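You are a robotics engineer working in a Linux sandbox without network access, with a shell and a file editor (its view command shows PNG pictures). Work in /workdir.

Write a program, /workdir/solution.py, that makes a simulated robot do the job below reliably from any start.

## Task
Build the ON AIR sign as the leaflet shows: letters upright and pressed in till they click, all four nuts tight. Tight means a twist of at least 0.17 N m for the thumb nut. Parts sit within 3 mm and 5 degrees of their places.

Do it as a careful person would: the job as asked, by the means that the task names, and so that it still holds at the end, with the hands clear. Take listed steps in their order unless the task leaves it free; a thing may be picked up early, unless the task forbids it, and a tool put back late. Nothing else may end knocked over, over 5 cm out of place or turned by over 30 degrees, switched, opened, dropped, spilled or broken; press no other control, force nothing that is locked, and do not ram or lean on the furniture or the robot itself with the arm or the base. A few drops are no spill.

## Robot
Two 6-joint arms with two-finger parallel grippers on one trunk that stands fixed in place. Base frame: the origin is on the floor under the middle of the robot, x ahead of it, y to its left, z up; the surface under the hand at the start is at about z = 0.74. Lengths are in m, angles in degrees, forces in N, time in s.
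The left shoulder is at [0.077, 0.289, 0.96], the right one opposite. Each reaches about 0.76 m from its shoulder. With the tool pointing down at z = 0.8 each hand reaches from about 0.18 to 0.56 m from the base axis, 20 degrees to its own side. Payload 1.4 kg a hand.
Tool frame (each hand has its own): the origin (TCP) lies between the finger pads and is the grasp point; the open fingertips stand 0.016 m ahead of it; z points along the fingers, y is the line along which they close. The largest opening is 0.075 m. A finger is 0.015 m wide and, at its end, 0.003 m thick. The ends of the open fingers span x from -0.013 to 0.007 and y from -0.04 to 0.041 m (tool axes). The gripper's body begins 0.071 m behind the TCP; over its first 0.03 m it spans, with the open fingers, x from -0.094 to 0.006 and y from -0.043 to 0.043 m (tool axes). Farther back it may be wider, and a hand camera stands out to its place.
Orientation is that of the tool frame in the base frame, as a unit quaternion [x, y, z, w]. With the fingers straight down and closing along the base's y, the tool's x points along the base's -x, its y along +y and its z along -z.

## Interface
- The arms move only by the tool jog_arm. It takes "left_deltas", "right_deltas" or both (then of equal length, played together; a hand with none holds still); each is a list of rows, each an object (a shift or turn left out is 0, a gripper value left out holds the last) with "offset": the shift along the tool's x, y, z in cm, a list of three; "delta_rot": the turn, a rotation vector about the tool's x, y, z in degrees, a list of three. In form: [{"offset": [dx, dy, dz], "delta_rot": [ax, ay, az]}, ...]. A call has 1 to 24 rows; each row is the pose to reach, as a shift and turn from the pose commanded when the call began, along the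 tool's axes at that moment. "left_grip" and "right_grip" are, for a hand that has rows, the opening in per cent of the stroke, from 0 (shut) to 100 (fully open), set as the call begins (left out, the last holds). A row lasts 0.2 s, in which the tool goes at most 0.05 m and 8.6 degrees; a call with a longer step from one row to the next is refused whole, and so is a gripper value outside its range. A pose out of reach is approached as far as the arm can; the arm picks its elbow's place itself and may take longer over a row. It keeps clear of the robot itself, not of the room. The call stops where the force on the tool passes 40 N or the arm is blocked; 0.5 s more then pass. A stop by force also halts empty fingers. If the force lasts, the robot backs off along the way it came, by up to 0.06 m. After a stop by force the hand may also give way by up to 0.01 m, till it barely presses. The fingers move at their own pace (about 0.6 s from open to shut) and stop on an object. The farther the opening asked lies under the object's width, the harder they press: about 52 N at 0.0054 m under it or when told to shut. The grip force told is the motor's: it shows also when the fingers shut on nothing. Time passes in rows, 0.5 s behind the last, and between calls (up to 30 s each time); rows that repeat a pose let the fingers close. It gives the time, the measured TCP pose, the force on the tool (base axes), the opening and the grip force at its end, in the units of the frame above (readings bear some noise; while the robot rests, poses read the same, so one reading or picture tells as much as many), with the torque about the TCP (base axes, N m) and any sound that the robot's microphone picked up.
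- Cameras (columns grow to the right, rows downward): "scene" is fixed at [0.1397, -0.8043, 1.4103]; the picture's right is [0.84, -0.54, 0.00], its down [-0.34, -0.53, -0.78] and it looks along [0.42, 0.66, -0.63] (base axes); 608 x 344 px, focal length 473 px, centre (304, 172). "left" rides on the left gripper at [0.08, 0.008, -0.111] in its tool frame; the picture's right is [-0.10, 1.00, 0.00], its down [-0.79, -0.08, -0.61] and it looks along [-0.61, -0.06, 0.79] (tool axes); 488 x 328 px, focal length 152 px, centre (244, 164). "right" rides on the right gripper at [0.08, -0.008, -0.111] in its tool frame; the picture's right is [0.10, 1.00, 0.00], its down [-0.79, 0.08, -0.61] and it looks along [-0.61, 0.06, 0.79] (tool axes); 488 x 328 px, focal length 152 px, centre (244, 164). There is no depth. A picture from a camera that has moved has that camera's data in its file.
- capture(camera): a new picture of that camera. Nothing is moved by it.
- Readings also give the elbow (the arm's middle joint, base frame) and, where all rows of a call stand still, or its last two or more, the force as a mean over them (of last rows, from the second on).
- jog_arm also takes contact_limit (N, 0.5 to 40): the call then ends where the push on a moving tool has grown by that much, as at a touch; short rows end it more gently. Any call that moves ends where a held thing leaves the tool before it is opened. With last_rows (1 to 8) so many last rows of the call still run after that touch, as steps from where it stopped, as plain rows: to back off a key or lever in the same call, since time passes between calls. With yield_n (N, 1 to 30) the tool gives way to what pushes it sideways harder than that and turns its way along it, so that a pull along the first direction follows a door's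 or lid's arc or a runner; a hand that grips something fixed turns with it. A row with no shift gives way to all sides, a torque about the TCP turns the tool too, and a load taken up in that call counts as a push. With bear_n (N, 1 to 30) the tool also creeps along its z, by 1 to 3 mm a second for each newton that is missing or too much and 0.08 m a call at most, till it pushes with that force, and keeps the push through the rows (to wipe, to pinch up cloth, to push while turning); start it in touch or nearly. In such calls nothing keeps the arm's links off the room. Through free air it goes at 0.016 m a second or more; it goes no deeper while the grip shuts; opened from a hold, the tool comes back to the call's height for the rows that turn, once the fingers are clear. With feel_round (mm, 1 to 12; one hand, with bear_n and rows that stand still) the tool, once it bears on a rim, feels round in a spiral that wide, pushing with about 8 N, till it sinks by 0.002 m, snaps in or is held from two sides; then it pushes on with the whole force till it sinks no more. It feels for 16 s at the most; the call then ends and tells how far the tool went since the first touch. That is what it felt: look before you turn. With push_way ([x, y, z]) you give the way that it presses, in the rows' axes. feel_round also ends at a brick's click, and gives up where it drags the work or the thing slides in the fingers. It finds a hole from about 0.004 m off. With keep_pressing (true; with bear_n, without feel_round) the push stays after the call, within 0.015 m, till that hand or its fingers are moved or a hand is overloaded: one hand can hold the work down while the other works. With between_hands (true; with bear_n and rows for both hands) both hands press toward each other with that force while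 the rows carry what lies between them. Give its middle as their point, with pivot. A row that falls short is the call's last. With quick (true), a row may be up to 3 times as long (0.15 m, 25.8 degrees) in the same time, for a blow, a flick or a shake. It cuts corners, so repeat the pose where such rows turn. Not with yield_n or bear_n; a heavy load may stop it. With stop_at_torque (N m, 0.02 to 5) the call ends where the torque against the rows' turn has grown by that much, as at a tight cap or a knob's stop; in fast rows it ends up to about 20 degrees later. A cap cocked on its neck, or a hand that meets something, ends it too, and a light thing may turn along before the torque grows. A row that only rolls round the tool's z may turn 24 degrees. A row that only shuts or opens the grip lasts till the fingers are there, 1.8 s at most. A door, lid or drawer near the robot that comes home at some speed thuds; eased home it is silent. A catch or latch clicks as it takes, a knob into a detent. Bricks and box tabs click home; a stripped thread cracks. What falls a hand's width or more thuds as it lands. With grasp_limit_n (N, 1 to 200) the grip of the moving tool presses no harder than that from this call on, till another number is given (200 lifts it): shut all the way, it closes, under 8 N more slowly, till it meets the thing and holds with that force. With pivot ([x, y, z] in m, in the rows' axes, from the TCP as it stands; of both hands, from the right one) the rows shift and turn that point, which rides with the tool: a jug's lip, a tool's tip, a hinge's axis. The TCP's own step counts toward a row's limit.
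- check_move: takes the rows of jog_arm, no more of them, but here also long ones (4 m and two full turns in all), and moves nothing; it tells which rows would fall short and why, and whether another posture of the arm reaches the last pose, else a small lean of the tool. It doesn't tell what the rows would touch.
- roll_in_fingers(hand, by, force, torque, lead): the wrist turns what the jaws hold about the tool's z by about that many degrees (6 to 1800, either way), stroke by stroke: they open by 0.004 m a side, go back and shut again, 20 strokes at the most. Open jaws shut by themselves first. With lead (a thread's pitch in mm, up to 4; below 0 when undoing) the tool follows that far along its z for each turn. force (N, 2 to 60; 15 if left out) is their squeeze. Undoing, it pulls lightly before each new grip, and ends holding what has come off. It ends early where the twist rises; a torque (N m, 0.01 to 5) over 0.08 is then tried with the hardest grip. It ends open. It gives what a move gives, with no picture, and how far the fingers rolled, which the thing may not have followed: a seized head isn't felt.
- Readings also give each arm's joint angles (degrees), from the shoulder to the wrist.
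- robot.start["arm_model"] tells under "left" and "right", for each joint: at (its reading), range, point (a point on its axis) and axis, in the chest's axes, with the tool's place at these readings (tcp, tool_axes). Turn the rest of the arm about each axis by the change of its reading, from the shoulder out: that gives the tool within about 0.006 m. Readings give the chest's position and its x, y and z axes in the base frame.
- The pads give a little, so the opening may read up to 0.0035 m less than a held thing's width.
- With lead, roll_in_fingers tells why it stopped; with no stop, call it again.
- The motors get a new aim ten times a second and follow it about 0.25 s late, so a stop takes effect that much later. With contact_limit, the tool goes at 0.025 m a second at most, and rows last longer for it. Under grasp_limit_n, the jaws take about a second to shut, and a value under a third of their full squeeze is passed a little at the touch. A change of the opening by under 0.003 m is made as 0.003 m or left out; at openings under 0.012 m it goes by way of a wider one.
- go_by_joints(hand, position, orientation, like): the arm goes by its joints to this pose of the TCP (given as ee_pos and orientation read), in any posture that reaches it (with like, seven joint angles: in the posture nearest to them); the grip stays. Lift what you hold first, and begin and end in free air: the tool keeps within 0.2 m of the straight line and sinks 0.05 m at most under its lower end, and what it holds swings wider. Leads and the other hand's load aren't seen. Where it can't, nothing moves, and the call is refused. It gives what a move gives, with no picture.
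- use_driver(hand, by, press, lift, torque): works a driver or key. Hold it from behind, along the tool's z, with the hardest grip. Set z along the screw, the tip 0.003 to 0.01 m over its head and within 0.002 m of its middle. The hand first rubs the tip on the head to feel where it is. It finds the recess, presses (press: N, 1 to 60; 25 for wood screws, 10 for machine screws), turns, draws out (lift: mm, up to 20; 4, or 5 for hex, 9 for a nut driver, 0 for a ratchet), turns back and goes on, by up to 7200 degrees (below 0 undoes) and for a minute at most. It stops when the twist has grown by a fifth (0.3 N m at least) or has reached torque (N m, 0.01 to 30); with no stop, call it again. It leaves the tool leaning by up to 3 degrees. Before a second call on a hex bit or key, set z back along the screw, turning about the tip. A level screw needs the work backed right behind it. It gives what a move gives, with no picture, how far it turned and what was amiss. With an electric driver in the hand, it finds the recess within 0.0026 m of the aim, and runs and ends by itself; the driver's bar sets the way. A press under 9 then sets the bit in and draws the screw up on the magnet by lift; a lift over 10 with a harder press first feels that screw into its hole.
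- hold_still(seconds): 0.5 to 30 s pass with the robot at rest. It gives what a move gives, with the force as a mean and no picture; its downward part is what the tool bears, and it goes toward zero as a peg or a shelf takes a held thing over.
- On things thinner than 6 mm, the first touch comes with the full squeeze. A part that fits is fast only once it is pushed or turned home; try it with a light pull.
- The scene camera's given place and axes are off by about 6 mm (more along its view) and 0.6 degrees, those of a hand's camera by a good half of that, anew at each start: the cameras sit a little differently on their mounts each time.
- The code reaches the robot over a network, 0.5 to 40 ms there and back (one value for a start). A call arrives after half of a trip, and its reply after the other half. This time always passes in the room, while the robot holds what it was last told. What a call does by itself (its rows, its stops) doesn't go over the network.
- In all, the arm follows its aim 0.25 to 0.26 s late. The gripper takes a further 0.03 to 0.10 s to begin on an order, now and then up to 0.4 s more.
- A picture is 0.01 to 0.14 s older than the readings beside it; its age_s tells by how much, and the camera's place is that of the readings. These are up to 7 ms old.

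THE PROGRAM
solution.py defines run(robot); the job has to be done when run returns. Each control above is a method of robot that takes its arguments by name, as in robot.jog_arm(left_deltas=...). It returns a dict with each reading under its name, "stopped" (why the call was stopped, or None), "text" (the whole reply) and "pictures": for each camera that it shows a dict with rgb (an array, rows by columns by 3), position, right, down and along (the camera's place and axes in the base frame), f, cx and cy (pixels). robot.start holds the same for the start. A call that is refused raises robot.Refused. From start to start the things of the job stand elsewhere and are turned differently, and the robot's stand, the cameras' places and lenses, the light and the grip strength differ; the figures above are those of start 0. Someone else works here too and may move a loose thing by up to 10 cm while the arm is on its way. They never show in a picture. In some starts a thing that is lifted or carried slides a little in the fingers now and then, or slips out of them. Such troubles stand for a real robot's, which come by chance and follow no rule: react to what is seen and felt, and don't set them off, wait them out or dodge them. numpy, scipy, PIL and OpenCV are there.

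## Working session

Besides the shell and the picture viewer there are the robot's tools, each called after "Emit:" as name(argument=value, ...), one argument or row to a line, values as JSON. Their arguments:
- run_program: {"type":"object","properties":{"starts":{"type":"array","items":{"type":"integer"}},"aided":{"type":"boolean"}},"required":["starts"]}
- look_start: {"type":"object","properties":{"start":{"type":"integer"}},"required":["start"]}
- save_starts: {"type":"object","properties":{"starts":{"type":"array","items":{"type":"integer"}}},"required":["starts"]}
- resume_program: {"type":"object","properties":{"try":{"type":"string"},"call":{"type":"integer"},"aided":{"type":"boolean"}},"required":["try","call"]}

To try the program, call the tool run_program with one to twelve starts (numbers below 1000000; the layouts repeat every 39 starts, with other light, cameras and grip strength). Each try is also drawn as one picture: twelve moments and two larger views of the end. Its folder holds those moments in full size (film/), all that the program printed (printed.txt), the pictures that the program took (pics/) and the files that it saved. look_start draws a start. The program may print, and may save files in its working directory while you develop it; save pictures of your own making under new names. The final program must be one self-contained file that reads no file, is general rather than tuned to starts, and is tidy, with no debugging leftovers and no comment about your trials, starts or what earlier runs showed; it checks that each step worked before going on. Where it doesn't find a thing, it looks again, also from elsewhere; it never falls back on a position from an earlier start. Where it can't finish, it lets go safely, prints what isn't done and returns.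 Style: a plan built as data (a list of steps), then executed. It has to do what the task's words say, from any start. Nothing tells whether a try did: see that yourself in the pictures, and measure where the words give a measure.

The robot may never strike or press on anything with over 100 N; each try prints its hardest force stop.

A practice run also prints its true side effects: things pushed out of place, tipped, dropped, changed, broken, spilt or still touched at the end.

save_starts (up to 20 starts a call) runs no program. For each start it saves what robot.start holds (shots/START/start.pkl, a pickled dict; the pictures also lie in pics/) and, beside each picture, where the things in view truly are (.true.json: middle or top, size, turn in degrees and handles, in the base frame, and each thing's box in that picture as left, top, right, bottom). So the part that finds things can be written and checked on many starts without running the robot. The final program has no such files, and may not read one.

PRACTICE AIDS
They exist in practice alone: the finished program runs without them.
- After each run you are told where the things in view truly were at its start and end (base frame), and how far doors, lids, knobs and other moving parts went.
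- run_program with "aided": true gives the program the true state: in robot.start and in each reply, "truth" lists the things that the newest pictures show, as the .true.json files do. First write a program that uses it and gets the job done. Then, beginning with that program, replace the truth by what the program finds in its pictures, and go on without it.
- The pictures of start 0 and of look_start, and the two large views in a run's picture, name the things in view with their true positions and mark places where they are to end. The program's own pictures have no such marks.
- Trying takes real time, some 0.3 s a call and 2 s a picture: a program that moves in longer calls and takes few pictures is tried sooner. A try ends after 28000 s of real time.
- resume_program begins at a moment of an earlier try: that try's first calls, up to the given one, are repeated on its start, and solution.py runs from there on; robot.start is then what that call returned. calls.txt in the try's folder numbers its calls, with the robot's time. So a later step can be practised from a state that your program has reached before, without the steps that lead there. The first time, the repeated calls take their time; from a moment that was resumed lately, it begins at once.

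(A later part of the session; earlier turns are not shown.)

View /workdir/runs/090_start233/film.png

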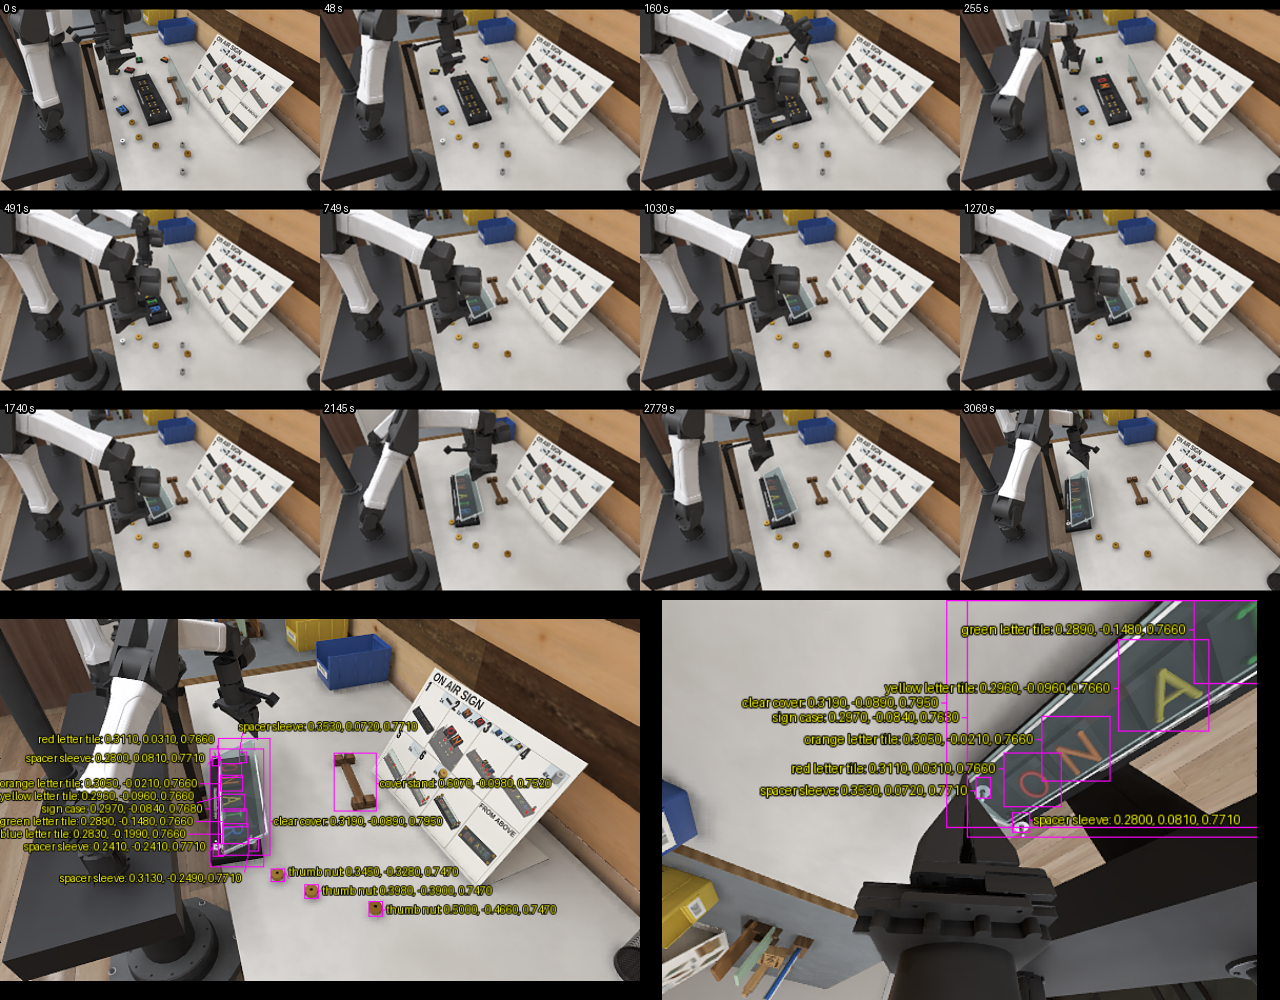

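```bash
cd /workdir && cat src/g_cover.py src/h_steps.py && ls runs/090_start233 && ls runs/090_start233/pics | wc -l
```

```text
# ---------------------------------------------------------------------------------------------
# The cover: pinched by its top edge, leant on the far studs, let down on a finger, nudged home
# ---------------------------------------------------------------------------------------------

COVER_BITE = 0.025
COVER_OPENING = 0.036
COVER_EASED = 0.006
PANE_SHADE = 0.72
SLIDES, PULLS = np.unique(np.outer((-1, 1), (0, 0.04, 0.07, 0.15, 0.19, 0.225))), (0, -0.016, 0.016, -0.032, 0.032)
OFF_BLOCK = COVER[-1, X] - STAND_BAR[-1, X]
STAND_LEEWAY = 0.035
COVER_ON_STUDS = STUD_TOP + COVER_THICKNESS / 2
COVER_RIM = along(COVER[[1, 3, 7, 5, 1]], 0.02)[0]
NEAR_EDGE = shift(0, COVER[0, Y], COVER[0, Z])
SAFE_TILT, LEAN_SHORT = 12, 0.0025
HOLES = np.array([(x, y, -COVER_THICKNESS / 2) for x, y in STUDS])
LEANS, TILTS = np.array([0, 4, 8, 12, 16, 20, 25]), np.array([8, 12, 16, 20, 24, 28, 32])


def cover_holds():
    """Tool poses on the cover's top edge that keep the hand's body off it, and how much each strains the pinch."""
    poses, costs = [], []
    for x, slant, flip in itertools.product(np.arange(-0.12, 0.121, 0.02), range(-80, 81, 10), (0, 180)):
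        pose = turn(Z, slant) @ turn(X, -90) @ turn(Z, flip)
        pose = shift(x, COVER[0, 1] + COVER_BITE - carry(pose, FINGER_FACE)[:, 1].max()) @ pose
        balls = carry(pose, HAND_BALLS[:, :3])
        gap = (norm((np.abs(balls) - COVER[-1]).clip(0)) - HAND_BALLS[:, 3]).min()
        if gap > 0.004 and pose[1, 3] > COVER[0, 1] - 0.002:
            poses.append(pose)
            costs.append((x / 0.04) ** 2 + abs(slant) / 40)
    return np.array(poses), np.array(costs)


def facing(pose):
    """A pose, or its twin, with the y axis pointing away from the robot."""
    return pose @ turn(Z, 180 * (pose[0, 1] < 0))


def tipped_cover(stand, lean):
    """The cover's pose (or poses) when its stand is tipped toward the robot."""
    return facing(stand) @ shift(y=STAND[0, 1]) @ turn(X, lean) @ shift(y=-STAND[0, 1]) @ COVER_IN_STAND


def leaning_cover(case, tilt):
    """The cover's pose (or poses) with its far holes over the far studs and its near edge raised."""
    far = STUDS[0][1]
    return facing(case) @ shift(0, far, STUD_TOP) @ turn(X, -tilt) @ shift(0, -far, COVER_THICKNESS / 2)


def bearing(case, hold, tilt, flatter, opening):
    """The tool's pose, still at its first tilt, when the leaning cover has come down to a flatter one and
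    has its near edge on the lower finger of the opened jaws."""
    edge = leaning_cover(case, flatter) @ NEAR_EDGE @ turn(X, flatter - tilt)
    return edge @ shift(z=(opening - COVER_THICKNESS) / 2) @ inverse(NEAR_EDGE) @ hold


def letting_down(case, hold, tilt, steeper, bite=COVER_BITE):
    """The tool's poses when, with open jaws, the lower finger has let the cover down flat, has sunk from
    under it, and has been drawn out while turning `steeper`."""
    flat, level = bearing(case, hold, tilt, 0, STROKE), leaning_cover(case, 0)
    tip = level @ NEAR_EDGE @ turn(X, -tilt) @ shift(y=bite)
    away = shift(*-(bite * np.cos(np.radians(tilt)) + 0.007) * level[:3, Y])
    return flat, shift(z=-0.008) @ flat, shift(z=-0.008) @ away @ tip @ turn(X, -steeper) @ inverse(tip) @ flat


def cover_costs(hands, arm, tools, opening):
    return hands.costs(arm, tools, opening, "cover", (0.001, 0.012, 2.2))


def laying_ways(hands, arm, holds):
    """For each hold, the cost of laying the cover with it, the tilt and how much steeper the hand leaves."""
    case, steepers = hands.bench.case, np.array([0, 12, 24, 36])
    lean = cover_costs(hands, arm, leaning_cover(case, TILTS)[:, None] @ holds, COVER_THICKNESS)
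    lean += (TILTS[:, None] / 16) ** 3
    costs = np.full((len(TILTS), len(steepers), len(holds)), np.inf)
    for index, tilt in enumerate(TILTS):
        useful = np.isfinite(lean[index])
        if useful.any():
            ways = np.array([letting_down(case, holds[useful], tilt, steeper) for steeper in steepers])
            sunk, out = (cover_costs(hands, arm, tools, STROKE) for tools in (ways[0, 1], ways[:, 2]))
            costs[index][:, useful] = lean[index, useful] + 0.5 * (sunk + out) + steepers[:, None] / 24
    tilt, steeper = np.unravel_index(costs.reshape(-1, len(holds)).argmin(axis=0), costs.shape[:2])
    return costs.min(axis=(0, 1)), TILTS[tilt], steepers[steeper]


def taking_way(hands):
    """The arm that takes the cover, its hold, how far it has to tip the stand to reach, and how it lays it."""
    (holds, hold_costs), ways = cover_holds(), []
    for arm in hands.arms:
        pinched = tipped_cover(hands.bench.stand, LEANS)[:, None] @ holds
        met = pinched.copy()
        met[..., :3, 3] = place_of(pinched[0])
        take = cover_costs(hands, arm, met, COVER_OPENING) + (LEANS[:, None] / 6) ** 1.5
        take += 0.5 * strain(arm.joints_for(shift(-0.006, 0, 0.025) @ met))
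        useful = np.flatnonzero(np.isfinite(take.min(axis=0)))
        if len(useful):
            costs, tilts, steepers = laying_ways(hands, arm, holds[useful])
            costs += take.min(axis=0)[useful] + hold_costs[useful]
            best = costs.argmin()
            ways.append((costs[best], arm, holds[useful[best]],
                         LEANS[take[:, useful[best]].argmin()], (tilts[best], steepers[best])))
    cost, *way = min(ways, key=lambda way: way[0], default=[np.inf])
    if not np.isfinite(cost):
        raise Setback("the cover cannot be reached")
    return way


def hole_errors(cover):
    """For a cover's pose in the case's frame, the way from each hole to its seat on a stud."""
    return HOLES * (1, 1, 0) + (0, 0, COVER_SEAT) - carry(cover, HOLES)


def see_cover(hands, arm, expected):
    """The pose of the cover, over the case or on it, in the case's frame. `expected` is in that frame too."""
    view, other = arm.picture(), hands.other(arm)
    shapes = [on_finger(FINGER, sign, other.opening) for sign in (-1, 1)] + [GRIPPER_BODY]
    hand = [carry(other.tool, shape) for shape in shapes]
    fits = []
    for x, y in itertools.product((0, -0.012, 0.012, -0.024, 0.024), (0, -0.012, 0.012)):
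        start = hands.bench.case @ expected @ shift(x, y)
        fits.append(fit_cover(view, PANE, start, spread(0.008, (5, 2, 3)), hand, (8, 5, 3, 2, 1.5), PANE_SHADE))
        if fits[0].share() > 0.85:
            break
    fit = max(fits, key=lambda fit: fit.agreed.sum())
    if fit.agreed.sum() < 35 or fit.share() < 0.6:
        raise Setback("the cover is not seen where it should be")
    seen = inverse(view.tool) @ fit.pose
    case = hands.bench.see_case(arm, view, hand, fit.pose)
    cover = inverse(hands.bench.case if case is None else case) @ view.tool @ seen
    if hole_errors(cover)[:, Z].max() > 0.013:
        raise Setback("the cover is not seen over the studs")
    return cover


def pinch_cover(hands, arm, hold, lean):
    """Shuts the fingers on the top edge of the standing cover."""
    bench = hands.bench
    pinched = tipped_cover(bench.stand, lean) @ hold
    met = frame(pinched[:3, :3], place_of(tipped_cover(bench.stand, 0) @ hold))
    above = arm.way_up(arm.joints_for(met), met[2, 3] + 0.04)
    hands.travel(arm, above[-1], COVER_OPENING)
    before = bench.stand
    if not bench.see_stand([hands.watch(carry(before @ COVER_IN_STAND, COVER_RIM), [hands.other(arm)]).picture()]):
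        raise Setback("the cover is not where it was")
    if flat_gap(before, bench.stand) > 0.008:
        raise Setback("the cover has been moved")
    hands.rest(hands.other(arm))
    arm.follow(above[::-1])
    arm.follow(arm.line(pinched), opening=0, rest=3, grasp_limit_n=200)
    if not 0.001 < arm.opening < 0.008:
        raise Setback("the cover is not in the fingers")


def shifting_ways(hands):
    """The ways to pull the standing cover across with its stand and then slide it along, that touch nothing else.
    Each is a cost, the arm, its hold, and how far the cover has then been slid and the stand moved in all.
    A cover that has left one of the blocks pushes the stand along when it comes back."""
    bench, (holds, hold_costs) = hands.bench, cover_holds()
    things = [(bench.case, CASE), (bench.leaflet, LEAFLET)] + [(part.pose, shape_of(part.kind)) for part in bench.loose]
    things = spatial.KDTree(np.vstack([carry(pose, surface_points(corners, 0.005))[:, :2] for pose, corners in things]))
    blocks = carry(bench.rack, np.vstack([surface_points(piece) for piece in STAND_PIECES]))
    edge, tools = carry(bench.stand @ COVER_IN_STAND, COVER_RIM), tipped_cover(bench.stand, 0) @ holds

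    def costs_after(by):
        return np.array([cover_costs(hands, arm, shift(*by) @ tools, COVER_OPENING) +
                         0.5 * strain(arm.joints_for(shift(*by + (-0.006, 0, 0.025)) @ tools)) for arm in hands.arms])

    at_first = costs_after(np.zeros(3)) + hold_costs
    for slid, moved in itertools.product(np.outer(SLIDES, bench.stand[:3, X]), np.outer(PULLS, bench.stand[:3, Y])):
        pull, by = moved - bench.moved, moved - bench.moved + slid - bench.slid
        outward = bench.slid / max(norm(bench.slid), 1e-6)
        pushed = outward * min(slid @ outward - OFF_BLOCK, 0) * (norm(bench.slid) > OFF_BLOCK - 0.01)
        swept = [np.vstack([blocks, edge]) + way for way in np.linspace(0, pull, 4)]
        swept += [np.vstack([edge + way, blocks + pull + push])
                  for way, push in zip(np.linspace(pull, by, 12), np.linspace(0, pushed, 12))]
        gaps, costs = [things.query(points[:, :2])[0].min() for points in swept], at_first + costs_after(by)
        if norm(by) > 0.01 and min(gaps) >= min(gaps[0] - 0.001, 0.008) and np.isfinite(costs.min()):
            yield costs.min() / 4 + 30 * (norm(by) + norm(pushed)), *hands.cheapest(costs, holds, ""), slid, moved


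def look_at_stand(hands):
    hands.bench.see_rack(hands.look(hands.watch(carry(hands.bench.rack, STAND), hands.arms))[0])


def make_room(hands, trouble):
    """Shifts the standing cover if that lessens some trouble, given as a function. Tells whether it did."""
    bench, least, best = hands.bench, trouble() - 3, None
    before = bench.stand, bench.slid, bench.moved
    for cost, arm, hold, slid, moved in list(shifting_ways(hands)) if bench.cover_in_stand else ():
        bench.shift_cover(slid, moved)
        cost += trouble()
        bench.stand, bench.slid, bench.moved = before
        if cost < least:
            least, best = cost, (arm, hold, slid, moved)
    if best is None:
        return False
    arm, hold, slid, moved = best
    pinch_cover(hands, arm, hold, 0)
    start, pull, by = arm.tool, moved - bench.moved, moved - bench.moved + slid - bench.slid
    for way in (np.zeros(3), pull, by):
        arm.glide(shift(*way[:2], COVER_EASED) @ start, pace=0.15, rest=2)
    arm.glide(shift(*by) @ start)
    bench.shift_cover(slid, moved)
    arm.grip(COVER_OPENING)
    arm.rise(0.04)
    hands.rest(arm)
    bench.see_stand([hands.watch(carry(bench.stand @ COVER_IN_STAND, COVER_RIM), hands.arms).picture()])
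    look_at_stand(hands)
    return True


def take_cover(hands):
    """Draws the cover out of its stand."""
    arm, hold, lean, laying = taking_way(hands)
    pinch_cover(hands, arm, hold, lean)
    arm.load, hands.bench.cover_in_stand = Load("cover", inverse(hold), COVER_THICKNESS, laying=laying), False
    arm.rise(0.035)


def lay_cover(hands, arm):
    """Leans the held cover on the far studs a little short, and bears down so that it slides until they catch its
    holes. Eases the jaws so that it flattens while wedged in them, opens them, and draws the lower finger out."""
    bench, watcher, (tilt, steeper) = hands.bench, hands.other(arm), arm.load.laying

    def leaning(height):
        short = shift(*-LEAN_SHORT * facing(bench.case)[:2, Y], height)
        return short @ leaning_cover(bench.case, tilt) @ inverse(arm.load.pose)

    hands.travel(arm, arm.joints_for(leaning(0.022)))
    hands.watch(carry(arm.tool @ arm.load.pose, COVER_RIM), [watcher])
    for height, tolerance in ((0.012, 0.004), (0.005, 0.0015)):
        cover = see_cover(hands, watcher, inverse(bench.case) @ arm.tool @ arm.load.pose)
        arm.load.pose = inverse(arm.tool) @ bench.case @ cover
        Descent(arm, leaning(height), carry(arm.load.pose, HOLES)).alight((tolerance, 0.003))
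    hands.rest(watcher)
    hold = inverse(arm.load.pose)
    bite, flatter = max(COVER_BITE, carry(hold, FINGER_FACE)[:, Y].max() - COVER[0, Y]), min(tilt, SAFE_TILT)
    wedge = COVER_THICKNESS + bite * np.tan(np.radians(tilt - flatter))
    wedged = bearing(bench.case, hold, tilt, flatter, wedge)
    flat, sunk, out = letting_down(bench.case, hold, tilt, steeper, bite)
    arm.glide(leaning(-0.002))
    arm.glide(shift(z=-0.002) @ wedged, trust=0.0, pace=0.06)
    for opening, pose in zip(np.linspace(max(wedge, 0.012), STROKE, 4), [wedged, *between(wedged, flat, 3)]):
        arm.follow([arm.joints_for(pose)], trust=0.0, opening=opening)
    arm.load, bench.cover = None, shift(z=COVER_ON_STUDS)
    arm.glide(sunk)
    arm.glide(out)
    arm.rise(0.05)


def nudge_cover(hands, holes, way, beyond):
    """Pushes the cover's edge with the side of the fingertips, one way along an axis of the case, until
    some of its holes have dropped or gone a little beyond their studs."""
    bench, depth = hands.bench, 0.008
    edge = carry(bench.case @ bench.cover, np.where(way, -way * COVER[-1], HOLES[holes].mean(axis=0) * (0.9, 0.9, -1)))
    ahead = bench.case[:3, :3] @ way
    tips = carry(PRESSES, np.vstack([on_finger(FINGER_BALLS[:, :3], sign, 0) for sign in (-1, 1)]))
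    tools = PRESSES.copy()
    foremost = np.where(tips[..., 2] < depth + 0.002, tips @ ahead, -1).max(axis=1)
    tools[:, :3, 3] += edge - (0, 0, depth) - np.outer(foremost + 0.009, ahead)
    costs = [hands.press_costs(arm, tools) + PRESS_TILTS / 15 for arm in hands.arms]
    arm, tool = hands.cheapest(costs, tools, "the cover's edge cannot be reached")
    hands.travel(arm, hands.hover(arm, tool, 0.03), 0.0)
    watcher = hands.watch(carry(bench.case @ bench.cover, COVER_RIM), [hands.other(arm)])
    arm.glide(tool)
    arm.glide(shift(*(0.004 * ahead)) @ tool)
    per_metre = (arm.joints_for(shift(*(0.01 * ahead)) @ tool) - arm.joints_for(tool)) / 0.01
    for _ in range(16):
        bench.cover = see_cover(hands, watcher, bench.cover)
        errors = hole_errors(bench.cover)[holes].mean(axis=0)
        left = errors @ way + beyond
        if left < 0.0004 or errors[2] > -0.005 or place_of(arm.tool - tool) @ ahead > 0.035:
            break
        arm.send([arm.joints + arm.lead + per_metre * np.clip(0.6 * left, 0.001, 0.005)])
    arm.glide(shift(*(-0.004 * ahead)) @ arm.tool)
    arm.follow(arm.way_up(arm.joints, tool[2, 3] + 0.03))
    bench.cover = see_cover(hands, watcher, bench.cover)
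    hands.rest(watcher)


def seat_cover(hands):
    """Nudges the cover wherever it still lies on a stud, until its holes have dropped over all four."""
    bench = hands.bench
    for arm in hands.arms:
        hands.rest(arm)
    expected = shift(z=COVER_ON_STUDS) if bench.cover is None else bench.cover
    bench.cover = see_cover(hands, hands.watch(carry(bench.case @ expected, COVER_RIM), hands.arms), expected)
    for _ in range(14):
        errors = hole_errors(bench.cover)
        if errors[:, Z].min() > -0.005 and norm(errors[:, :2]).max() < 0.008:
            return
        raised = errors[:, 2] < errors[:, 2].min() + 0.006
        ends = [raised & (side * HOLES[:, 0] > 0) for side in (-1, 1)]
        choices = [(raised, X)] + [(end, Y) for end in ends if end.any()]
        holes, axis = max(choices, key=lambda choice: abs(errors[choice[0], choice[1]].mean()))
        error = errors[holes, axis].mean()
        nudge_cover(hands, holes, np.sign(error) * np.eye(3)[axis], 0.001 * (abs(error) < 0.001))
    raise Setback("the cover does not drop over the studs")


def fit_cover_on_studs(hands):
    """Brings the cover from wherever it is to its seat on the sleeves."""
    if hands.bench.cover_in_stand:
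        take_cover(hands)
    for arm in hands.arms:
        if arm.load:
            lay_cover(hands, arm)
    seat_cover(hands)
    look_at_stand(hands)


def return_stand(hands):
    """Slides the empty stand back by one of its blocks, if it has got far from where it stood."""
    bench, holds = hands.bench, holds_of("block")
    for _ in range(3):
        if flat_gap(bench.stand, bench.home) < STAND_LEEWAY:
            return
        back = shift(*place_of(bench.home - bench.stand))
        cheeks = bench.stand @ np.array([shift(x, y) for x in (-0.09, 0.09) for y in (-0.014, 0.014)])
        tools = np.array([cheek @ hold.pose for hold in holds for cheek in cheeks])
        costs = [hands.hold_costs(arm, cheeks, holds, PICK_ROOM, None).ravel() + strain(arm.joints_for(back @ tools))
                 for arm in hands.arms]
        arm, tool = hands.cheapest(costs, tools, "the stand cannot be reached")
        hands.travel(arm, hands.hover(arm, tool), holds[0].width + PICK_ROOM)
        Descent(arm, tool).alight((0.004, 0.004))
        arm.grip(0, GRIP_FORCE)
        if abs(arm.opening - holds[0].width) < 0.006:
            arm.glide(back @ tool, pace=0.15, rest=2)
            bench.stand = back @ bench.stand
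        arm.grip(holds[0].width + PICK_ROOM)
        arm.rise(HOVER)
        look_at_stand(hands)
    raise Setback("the stand does not go back")


# ---------------------------------------------------------------------------------------------
# The steps of the leaflet
# ---------------------------------------------------------------------------------------------

def press_letter(hands, seat):
    """Presses the shut fingertips on the middle of a tile, harder and harder, until it clicks."""
    top = shift(z=TUBE_HEIGHT + TUBE_WIDTH / 2) @ seat
    point = place_of(hands.bench.case @ top)
    costs = [hands.press_costs(arm, shift(*point) @ PRESSES) + PRESS_TILTS / 8 + 20 * norm(point - foot_of(arm.side))
             for arm in hands.arms]
    arm, press = hands.cheapest(costs, PRESSES, "the tile cannot be reached")
    hands.travel(arm, hands.hover(arm, shift(*point) @ press, 0.02), 0.0)
    point = place_of(hands.look(arm)[1] @ top)
    Descent(arm, shift(*point) @ press).touch(0.0025)
    start, per_newton = arm.joints, arm.give_under(np.array([0, 0, -1]), point)
    steady = min(28, MOST_GIVE / np.abs(per_newton[1]))
    for force in (*np.linspace(12, steady, 5), steady + 10):
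        if hands.clicked or not arm.send([start + force * per_newton], rest=2):
            break
    arm.send([start])
    arm.rise(0.03)


def fit_letter(hands, letter):
    """Sets a tile into its pocket and presses it until it clicks."""
    bench, seat = hands.bench, shift(POCKETS[letter], 0, POCKET_FLOOR)
    if not hands.clicked and not bench.unpressed:
        arm, twin = hands.fetch(letter, seat)
        hands.lower(arm, twin, CASE_TOP - POCKET_FLOOR)
        hands.release(arm)
    bench.loose, bench.unpressed = [part for part in bench.loose if part.kind != letter], True
    if not hands.clicked:
        press_letter(hands, seat)
    bench.unpressed = False
    if not hands.clicked:
        raise Setback(f"the {letter} has not clicked")
    bench.fitted.append(Part(letter, seat))
    for arm in hands.arms:
        arm.heard_click = False


def fit_sleeve(hands, stud):
    """Slides a sleeve down a stud, unless one is there already."""
    if hands.bench.fitted_at("sleeve", shift(*STUDS[stud])):
        return
    arm, seat = hands.fetch("sleeve", shift(*STUDS[stud], CASE_TOP))
    hands.lower(arm, seat, STUD_TOP - CASE_TOP)
    arm.glide(shift(z=TABLE + CASE_TOP + 0.002 - (arm.tool @ arm.load.pose)[2, 3]) @ arm.tool)
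    hands.release(arm)
    if not ring_on_stud("sleeve", stud, *hands.look(arm)):
        watcher = hands.watch(carry(hands.bench.case @ seat, shape_of("sleeve")), [arm])
        if ring_on_stud("sleeve", stud, *hands.look(watcher)) is False:
            raise Setback("the sleeve is not on its stud")
    hands.bench.fitted.append(Part("sleeve", seat))
calls.txt
film
film.png
pics
printed.txt
solution.py
1984
```

```bash
cd /workdir && cat pic.py; awk '{print substr($0,1,150)}' runs/090_start233/calls.txt | sed -n '1,5p'; grep -n -E " (6[6-9][0-9]|7[0-9][0-9])\.[0-9] s" runs/090_start233/calls.txt | head -5; ls runs/090_start233/pics | sed -n '1,10p'
```

```text
"""pic.py run k1 k2 ... -> v/a.png"""
import sys,glob,mont
run=sys.argv[1];fs=[x for x in sorted(glob.glob(f'/workdir/runs/{run}/pics/*.png'),key=lambda x:int(x.split('/')[-1].split('_')[0])) if '/000_' not in x]
fs=fs[-len(glob.glob(f'/workdir/runs/{run}/ck/[0-9]*.pkl')):]
ks=[int(k) for k in sys.argv[2:] if ',' not in k];crop=[tuple(map(int,k.split(','))) for k in sys.argv[2:] if ',' in k]
mont.mont([fs[k-1 if k>0 else k] for k in ks],'/workdir/v/a.png',2 if len(ks)<=4 else 3,(1.3 if len(ks)<=4 else 1) if not crop else 440/(crop[0][2]-crop[0][0]),crop[0] if crop else None)
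1 3.1 s jog_arm
2 5.5 s jog_arm
3 6.6 s jog_arm
4 6.6 s capture
5 8.5 s jog_arm
417:417 662.8 s jog_arm
418:418 666.6 s jog_arm
419:419 666.6 s capture
420:420 667.9 s jog_arm
421:421 669.6 s jog_arm
000_left.json
000_left.png
000_right.json
000_right.png
000_scene.json
000_scene.png
005_left.json
005_left.png
007_left.json
007_left.png
```

```bash
cd /workdir && cat dev.py xc.py xr.py x2.py rp.py
```

```text
import pickle,time,os,sys,traceback
np.set_printoptions(precision=2,suppress=True,linewidth=220)
LOG=open('log.txt','w');os.makedirs('ck',exist_ok=True)
def say(*a):
    print(*a,file=LOG,flush=True)
class Spy:
    """counts calls, logs replies"""
    def __init__(s,robot): s.r=robot;s.n=0;s.shots=0;s.hands=None;s.start=robot.start;s.Refused=robot.Refused;s.truth=robot.start.get('truth')
    def __getattr__(s,k):
        if k.startswith('__') or k=='r': raise AttributeError(k)
        f=getattr(s.r,k)
        def g(**kw):
            r=f(**kw);s.n+=1
            if r.get('truth'): s.truth=r['truth']
            t=r['text']
            if k!='capture':
                h=kw.get('hand') or ('left' if 'left_deltas' in kw else 'right')
                o={a:b for a,b in kw.items() if 'deltas' not in a and a not in('hand','push_way')}
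                head=' | '.join(l for l in t.split('\n') if not l.startswith(('time_s','left_','right_','chest ','stops so far','left joints allow','right joints allow')))
                say(f'  #{s.n} {r["time_s"]:.1f} {k[:4]} {h[0]} n={len(kw.get(h+"_deltas",[]))}',o or '',1000*np.array(r[h+'_ee_pos']),'F',r.get(h+'_mean force',r[h+'_wrist_force']),'w',r[h+'_gripper_width'],'T',r[h+'_ft_torque'][2],head[:400])
            else:
                s.shots+=1;say(f'  #{s.n} capture {s.shots}')
                if s.hands: s.hands.truth=s.truth;s.hands.cam=kw['camera'];s.hands.meta={k:v for k,v in r['pictures'][kw['camera']].items() if k!='rgb'};save(s.hands,s.shots,True)
            return r
        return g
def save(h,tag,quiet=False):
    r=h.robot;h.robot=None
    for a in h.arms: a.robot=None
    class P(pickle.Pickler):
        def persistent_id(s,o): return o.__name__ if isinstance(o,type) and globals().get(o.__name__) is o and o.__module__==Hands.__module__ else None
    with open(f'ck/{tag}.pkl','wb') as f: P(f).dump((r.n,h))
    if not quiet: say('CHECKPOINT',tag,r.n)
    h.robot=r
    for a in h.arms: a.robot=r
def restore(robot,path):
    import pickle as pk
    class U(pk.Unpickler):
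        def persistent_load(s,n): return globals()[n]
    n,h=U(open(path,'rb')).load();robot.n=n;h.robot=robot
    for a in h.arms: a.robot=robot
    robot.hands=h
    return h
def mm(T): 
    s=as_step(T);return np.r_[1000*s[:3],s[3:]]
NAMES=dict(zip('ONAIR',['red','orange','yellow','green','blue']))|{'sleeve':'spacer','nut':'thumb','case':'sign case','cover':'clear cover'}
def true(robot,kind): return [(t['centre'],t['yaw'],t['tilt'],t['foot_top_z']) for t in robot.truth or [] if t['name'].startswith(NAMES[kind])]
def traced(cls,name,show):
    f=getattr(cls,name)
    def g(*a,**k):
        t=time.time();r=f(*a,**k)
        try: say(name.upper(),show(r,*a),'(%.1fs)'%(time.time()-t))
        except Exception as e: say(name,'show failed',repr(e))
        return r
    setattr(cls,name,g)
def _way(r,h,part,*a): return (part.kind,place_of(part.pose)[:2],round(float(r[0]),1))+((r[1].name,r[2].pitch,r[2].width,place_of(r[3])[:2]) if r[1] else ())
traced(Hands,'relay_way',_way)
def _look(r,h,arm):
    o=[] if r[1] is h.bench.case else ['case',mm(inverse(h.bench.case)@r[1])[[0,1,2,5]]]
    if arm.load:
        T=arm.tool@arm.load.pose;o+=['held',arm.load.kind,1000*place_of(arm.load.pose),'in case',mm(inverse(r[1])@T)[:3],'lean %.1f'%lean_of(T)]
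        tr=true(h.robot,arm.load.kind);tc=true(h.robot,'case')
        if tr and tc:
            C=shift(*tc[0][0][:2],TABLE)@turn(Z,yaw_of(r[1]));t=min(tr,key=lambda t:norm(np.array(t[0])-place_of(T)))
            o+=['true',1000*carry(inverse(C),[*t[0][:2],t[3][0]]),t[2]]
    return ' '.join(map(str,o))
traced(Hands,'look',_look)
traced(Hands,'pick',lambda r,h,arm,part,hold:(arm.name,part.kind,hold.pitch,hold.width,mm(hold.pose@arm.load.pose)))
def _touch(r,d,*a):
    arm=d.arm;m=inverse(d.goal)@arm.tool;e=1000*(carry(arm.tool,d.points)-carry(d.goal,d.points)).mean(0)
    return '%s %s h %.1f toolxy %s yaw %.1f rock %.1f elbow %.0f'%(arm.name,arm.load and arm.load.kind,1000*r,e[:2]@arm.tool[:2,:2],as_step(m)[5],d.rock,arm.joints[2])
traced(Descent,'touch',_touch)
traced(Descent,'alight',lambda r,d,tol,height=0.0:(r,1000*d.arm.miss(d.pose(height,d.rock),d.points)))
traced(Hands,'lower',lambda r,h,arm,seat,lip:mm(inverse(h.bench.case@seat)@arm.tool@arm.load.pose))
traced(Hands,'drag_way',lambda r,h,part:(part.kind,place_of(part.pose)[:2])+((round(r[0],1),r[1].name,'tilt %.0f'%(180-lean_of(r[2])),1000*r[3][:2]) if len(r)>1 else ()))
traced(Hands,'take',lambda r,h,d,part,pose,hold:(d.arm.name,part.kind,hold.pitch,1000*place_of(pose),'lean %.0f'%lean_of(pose)))
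traced(Bench,'see_stray_ring',lambda r,b,*a:[(p.kind,1000*p.middle,'lean %.0f'%lean_of(p.pose),p.sightings) for p in b.loose if p.astray])
traced(Hands,'inspect',lambda r,h,p,v:(p.kind,1000*p.middle,'lean %.0f'%lean_of(p.pose),[(t[0],t[2]) for t in true(h.robot,p.kind) if norm(t[0]-p.middle)<.04]))
traced(Hands,'salvage_way',lambda r,h,p,a:(r[0].name,r[1].pitch,r[1].width))
traced(Hands,'put_down',lambda r,h,a,t:(1000*h.bench.loose[-1].middle,'lean %.0f'%lean_of(h.bench.loose[-1].pose),'tool lean %.0f'%(180-lean_of(t))))
traced(Descent,'sink',lambda r,d,hs,e:(hs,round(1000*r,1),d.arm.force[2]))
def ctrue(robot):
    c=true(robot,'case');t=true(robot,'cover');st=[(x['centre'],x['yaw'],x['tilt']) for x in robot.truth or [] if x['name']=='cover stand']
    return ('TRUE cover',t[0] if t else '','case',c[0][:2] if c else '', st)
_sc=see_cover
def see_cover(hands,arm,expected):
    r=_sc(hands,arm,expected);say('COVER',arm.name,mm(r),'holes z',1000*(carry(r,HOLES)[:,2]-COVER_SEAT),*ctrue(hands.robot));return r
_tw=taking_way
def taking_way(hands):
    r=_tw(hands);say('COVERWAY',r[0].name,mm(r[1]),r[2]);return r
T0=time.time();_co=carry_out
def carry_out(hands,step):
    i=PLAN.index(step);say('=====STEP',i,step.title,'cpu %.0f'%time.process_time(),'real %.0f'%(time.time()-T0),'sim',max(a.reply['time_s'] for a in hands.arms));hands.step=i;save(hands,f's{i}')
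    try: return _co(hands,step)
    except Exception: say(traceback.format_exc());raise
_sbi=Setback.__init__
def _sb(self,*a): _sbi(self,*a);say('SETBACK',*a,'<',' '.join(f.name for f in traceback.extract_stack()[-6:-1]))
Setback.__init__=_sb
_rec=Hands.recover
def _recover(h): save(h,f'r{h.robot.n}');_rec(h);say('RECOVERED',[(p.kind,np.round(1000*place_of(p.pose)[:2]).astype(int).tolist(),p.sightings) for p in h.bench.loose])
Hands.recover=_recover
_ts=turn_stroke
def turn_stroke(arm,tools,twists,by_feel):
    n=len(twists);r=_ts(arm,tools,twists,by_feel);say('STROKE',len(tools),r,twists[n:],'miss',1000*arm.miss(tools[r]));return r
_run=run
_H=Hands.__init__
def _init(h,robot): _H(h,robot);robot.hands=h
Hands.__init__=_init
def run(robot): _run(Spy(robot))
def go_on(robot,path,step=None,fix=None,until=99,recover=False):
    robot=Spy(robot);h=restore(robot,'/workdir/runs/'+path+'.pkl')
    upgrade(h)
    if fix: fix(h)
    if recover: h.recover()
    for s in PLAN[h.step if step is None else step:until]:
        if not carry_out(h,s): print('FAILED',s.title);break
    h.withdraw()
def upgrade(h):
    b=h.bench.__dict__
    if 'slid' not in b: b.update(slid=np.zeros(3),moved=np.zeros(3),decoys=collections.defaultdict(list),missing=collections.defaultdict(list),surveyed=True)
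    for a in h.arms: a.__dict__.setdefault('clamping',False)
_mr=make_room
def make_room(h,t):
    r=_mr(h,t);say('MAKE_ROOM',r,'slid',1000*h.bench.slid,'moved',1000*h.bench.moved,'stand',mm(h.bench.stand),*ctrue(h.robot));return r
def run(robot): go_on(robot,'086_start166/ck/s3',until=4)
"""replay: h,arm,view=look(run,k)"""
import pickle,glob,core,dbg,numpy as np,cv2
from core import *
from PIL import Image
class U(pickle.Unpickler):
    def persistent_load(s,n): return getattr(core,n)
def state(run,tag):
    h=U(open(f'/workdir/runs/{run}/ck/{tag}.pkl','rb')).load()[1];b=h.bench.__dict__
    if 'slid' not in b: b.update(slid=np.zeros(3),moved=np.zeros(3),decoys=collections.defaultdict(list),missing=collections.defaultdict(list),surveyed=True)
    return h
def look(run,k):
    h=state(run,k);f=[x for x in sorted(glob.glob(f'/workdir/runs/{run}/pics/*.png'),key=lambda x:int(x.split('/')[-1].split('_')[0])) if '/000_' not in x][k-1-len(glob.glob(f'/workdir/runs/{run}/ck/[0-9]*.pkl'))]
    arm=h.arms[h.cam=='right'];p=dict(h.meta,rgb=np.array(Image.open(f).convert('RGB')))
    v=View(p,arm.tool@arm.mount,arm.tool,arm.opening,arm.joints,arm.slack);v.raw=p["rgb"]
    return h,arm,v
def mm(T):
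    s=as_step(T);return np.r_[1000*s[:3],s[3:]]
```

```bash
cd /workdir && sed -n '405,500p' runs/090_start233/calls.txt | tr '\n' ';'; echo; ls runs/090_start233/pics/*.png | xargs -n1 basename | awk -F_ '$1>=405 && $1<=560' | tr '\n' ' '; cat mont.py; cat runs/090_start233/pics/005_left.json
```

```text
405 638.1 s jog_arm;406 639.1 s jog_arm;407 640.6 s jog_arm;408 640.6 s capture;409 645.7 s jog_arm;410 646.6 s jog_arm;411 650.2 s jog_arm;412 650.2 s capture;413 653.8 s jog_arm;414 655.7 s jog_arm;415 657.2 s jog_arm;416 658.7 s jog_arm;417 662.8 s jog_arm;418 666.6 s jog_arm;419 666.6 s capture;420 667.9 s jog_arm;421 669.6 s jog_arm;422 670.8 s jog_arm;423 672.5 s jog_arm;424 672.5 s capture;425 673.8 s jog_arm;426 675.5 s jog_arm;427 676.6 s jog_arm;428 678.3 s jog_arm;429 682.1 s jog_arm;430 683.2 s jog_arm;431 687.0 s jog_arm;432 688.1 s jog_arm;433 689.3 s jog_arm;434 690.4 s jog_arm;435 691.5 s jog_arm;436 693.0 s jog_arm;437 694.5 s jog_arm;438 696.5 s jog_arm;439 701.3 s jog_arm;440 704.5 s jog_arm;441 704.5 s capture;442 706.2 s jog_arm;443 710.4 s jog_arm;444 715.0 s jog_arm;445 716.5 s jog_arm;446 717.6 s jog_arm;447 717.6 s capture;448 718.7 s jog_arm;449 718.7 s capture;450 719.8 s jog_arm;451 719.8 s capture;452 720.8 s jog_arm;453 720.8 s capture;454 721.9 s jog_arm;455 721.9 s capture;456 723.0 s jog_arm;457 723.0 s capture;458 724.3 s jog_arm;459 724.3 s capture;460 726.4 s jog_arm;461 726.4 s capture;462 728.4 s jog_arm;463 728.4 s capture;464 729.4 s jog_arm;465 729.4 s capture;466 730.5 s jog_arm;467 730.5 s capture;468 731.6 s jog_arm;469 731.6 s capture;470 732.7 s jog_arm;471 732.7 s capture;472 733.8 s jog_arm;473 733.8 s capture;474 735.1 s jog_arm;475 735.1 s capture;476 736.2 s jog_arm;477 736.2 s capture;478 737.3 s jog_arm;479 738.8 s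 jog_arm;480 740.0 s jog_arm;481 740.0 s capture;482 744.4 s jog_arm;483 748.8 s jog_arm;484 749.8 s jog_arm;485 753.9 s jog_arm;486 757.2 s jog_arm;487 758.8 s jog_arm;488 759.9 s jog_arm;489 759.9 s capture;490 761.0 s jog_arm;491 761.0 s capture;492 762.1 s jog_arm;493 762.1 s capture;494 763.1 s jog_arm;495 763.2 s capture;496 764.2 s jog_arm;497 764.2 s capture;498 765.3 s jog_arm;499 765.3 s capture;500 766.4 s jog_arm;
407_right.png 415_right.png 418_right.png 428_right.png 430_right.png 435_right.png 444_right.png 453_right.png 457_left.png 464_left.png 469_left.png 487_right.png 494_left.png 496_left.png 498_left.png 500_left.png 502_left.png 504_left.png 506_left.png 508_left.png 510_left.png 512_left.png 514_left.png 516_left.png 518_left.png 520_left.png 522_left.png 524_left.png 528_left.png 537_right.png 539_right.png 541_right.png 543_right.png 545_right.png 547_right.png 549_right.png 551_right.png 553_right.png 555_right.png 557_right.png 559_right.png import sys
from PIL import Image, ImageDraw
def mont(files,out,cols=2,scale=2,crop=None):
    ims=[]
    for f in files:
        im=Image.open(f).convert('RGB')
        if crop: im=im.crop(crop)
        im=im.resize((int(im.width*scale),int(im.height*scale)),Image.BICUBIC); ImageDraw.Draw(im).text((4,4),f.split('/')[-1],fill='yellow'); ims.append(im)
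    w=max(i.width for i in ims);h=max(i.height for i in ims)
    W=Image.new('RGB',(w*cols,h*((len(ims)+cols-1)//cols)))
    for i,im in enumerate(ims): W.paste(im,((i%cols)*w,(i//cols)*h))
    W.save(out)
if __name__=='__main__':
    crop=tuple(map(int,sys.argv[4].split(','))) if sys.argv[4]!='-' else None
    mont(sys.argv[5:],sys.argv[1],int(sys.argv[2]),float(sys.argv[3]),crop)
{"position": [0.1927, 0.4278, 1.0442], "right": [0.0979, 0.9952, -0.0038], "down": [0.8005, -0.0765, 0.5944], "along": [0.5913, -0.0612, -0.8042], "f": 152.3, "cx": 244.0, "cy": 164.0, "age_s": 0.013}
```

```bash
cd /workdir && P=runs/090_start233/pics && python3 mont.py v/a.png 3 1.25 - $P/457_left.png $P/464_left.png $P/469_left.png $P/487_right.png $P/494_left.png $P/504_left.png $P/524_left.png $P/528_left.png $P/537_right.png; ls runs/090_start233/film
```

```text
00_0s.png
01_48s.png
02_160s.png
03_255s.png
04_491s.png
05_749s.png
06_1030s.png
07_1270s.png
08_1740s.png
09_2145s.png
10_2779s.png
11_3069s.png
```

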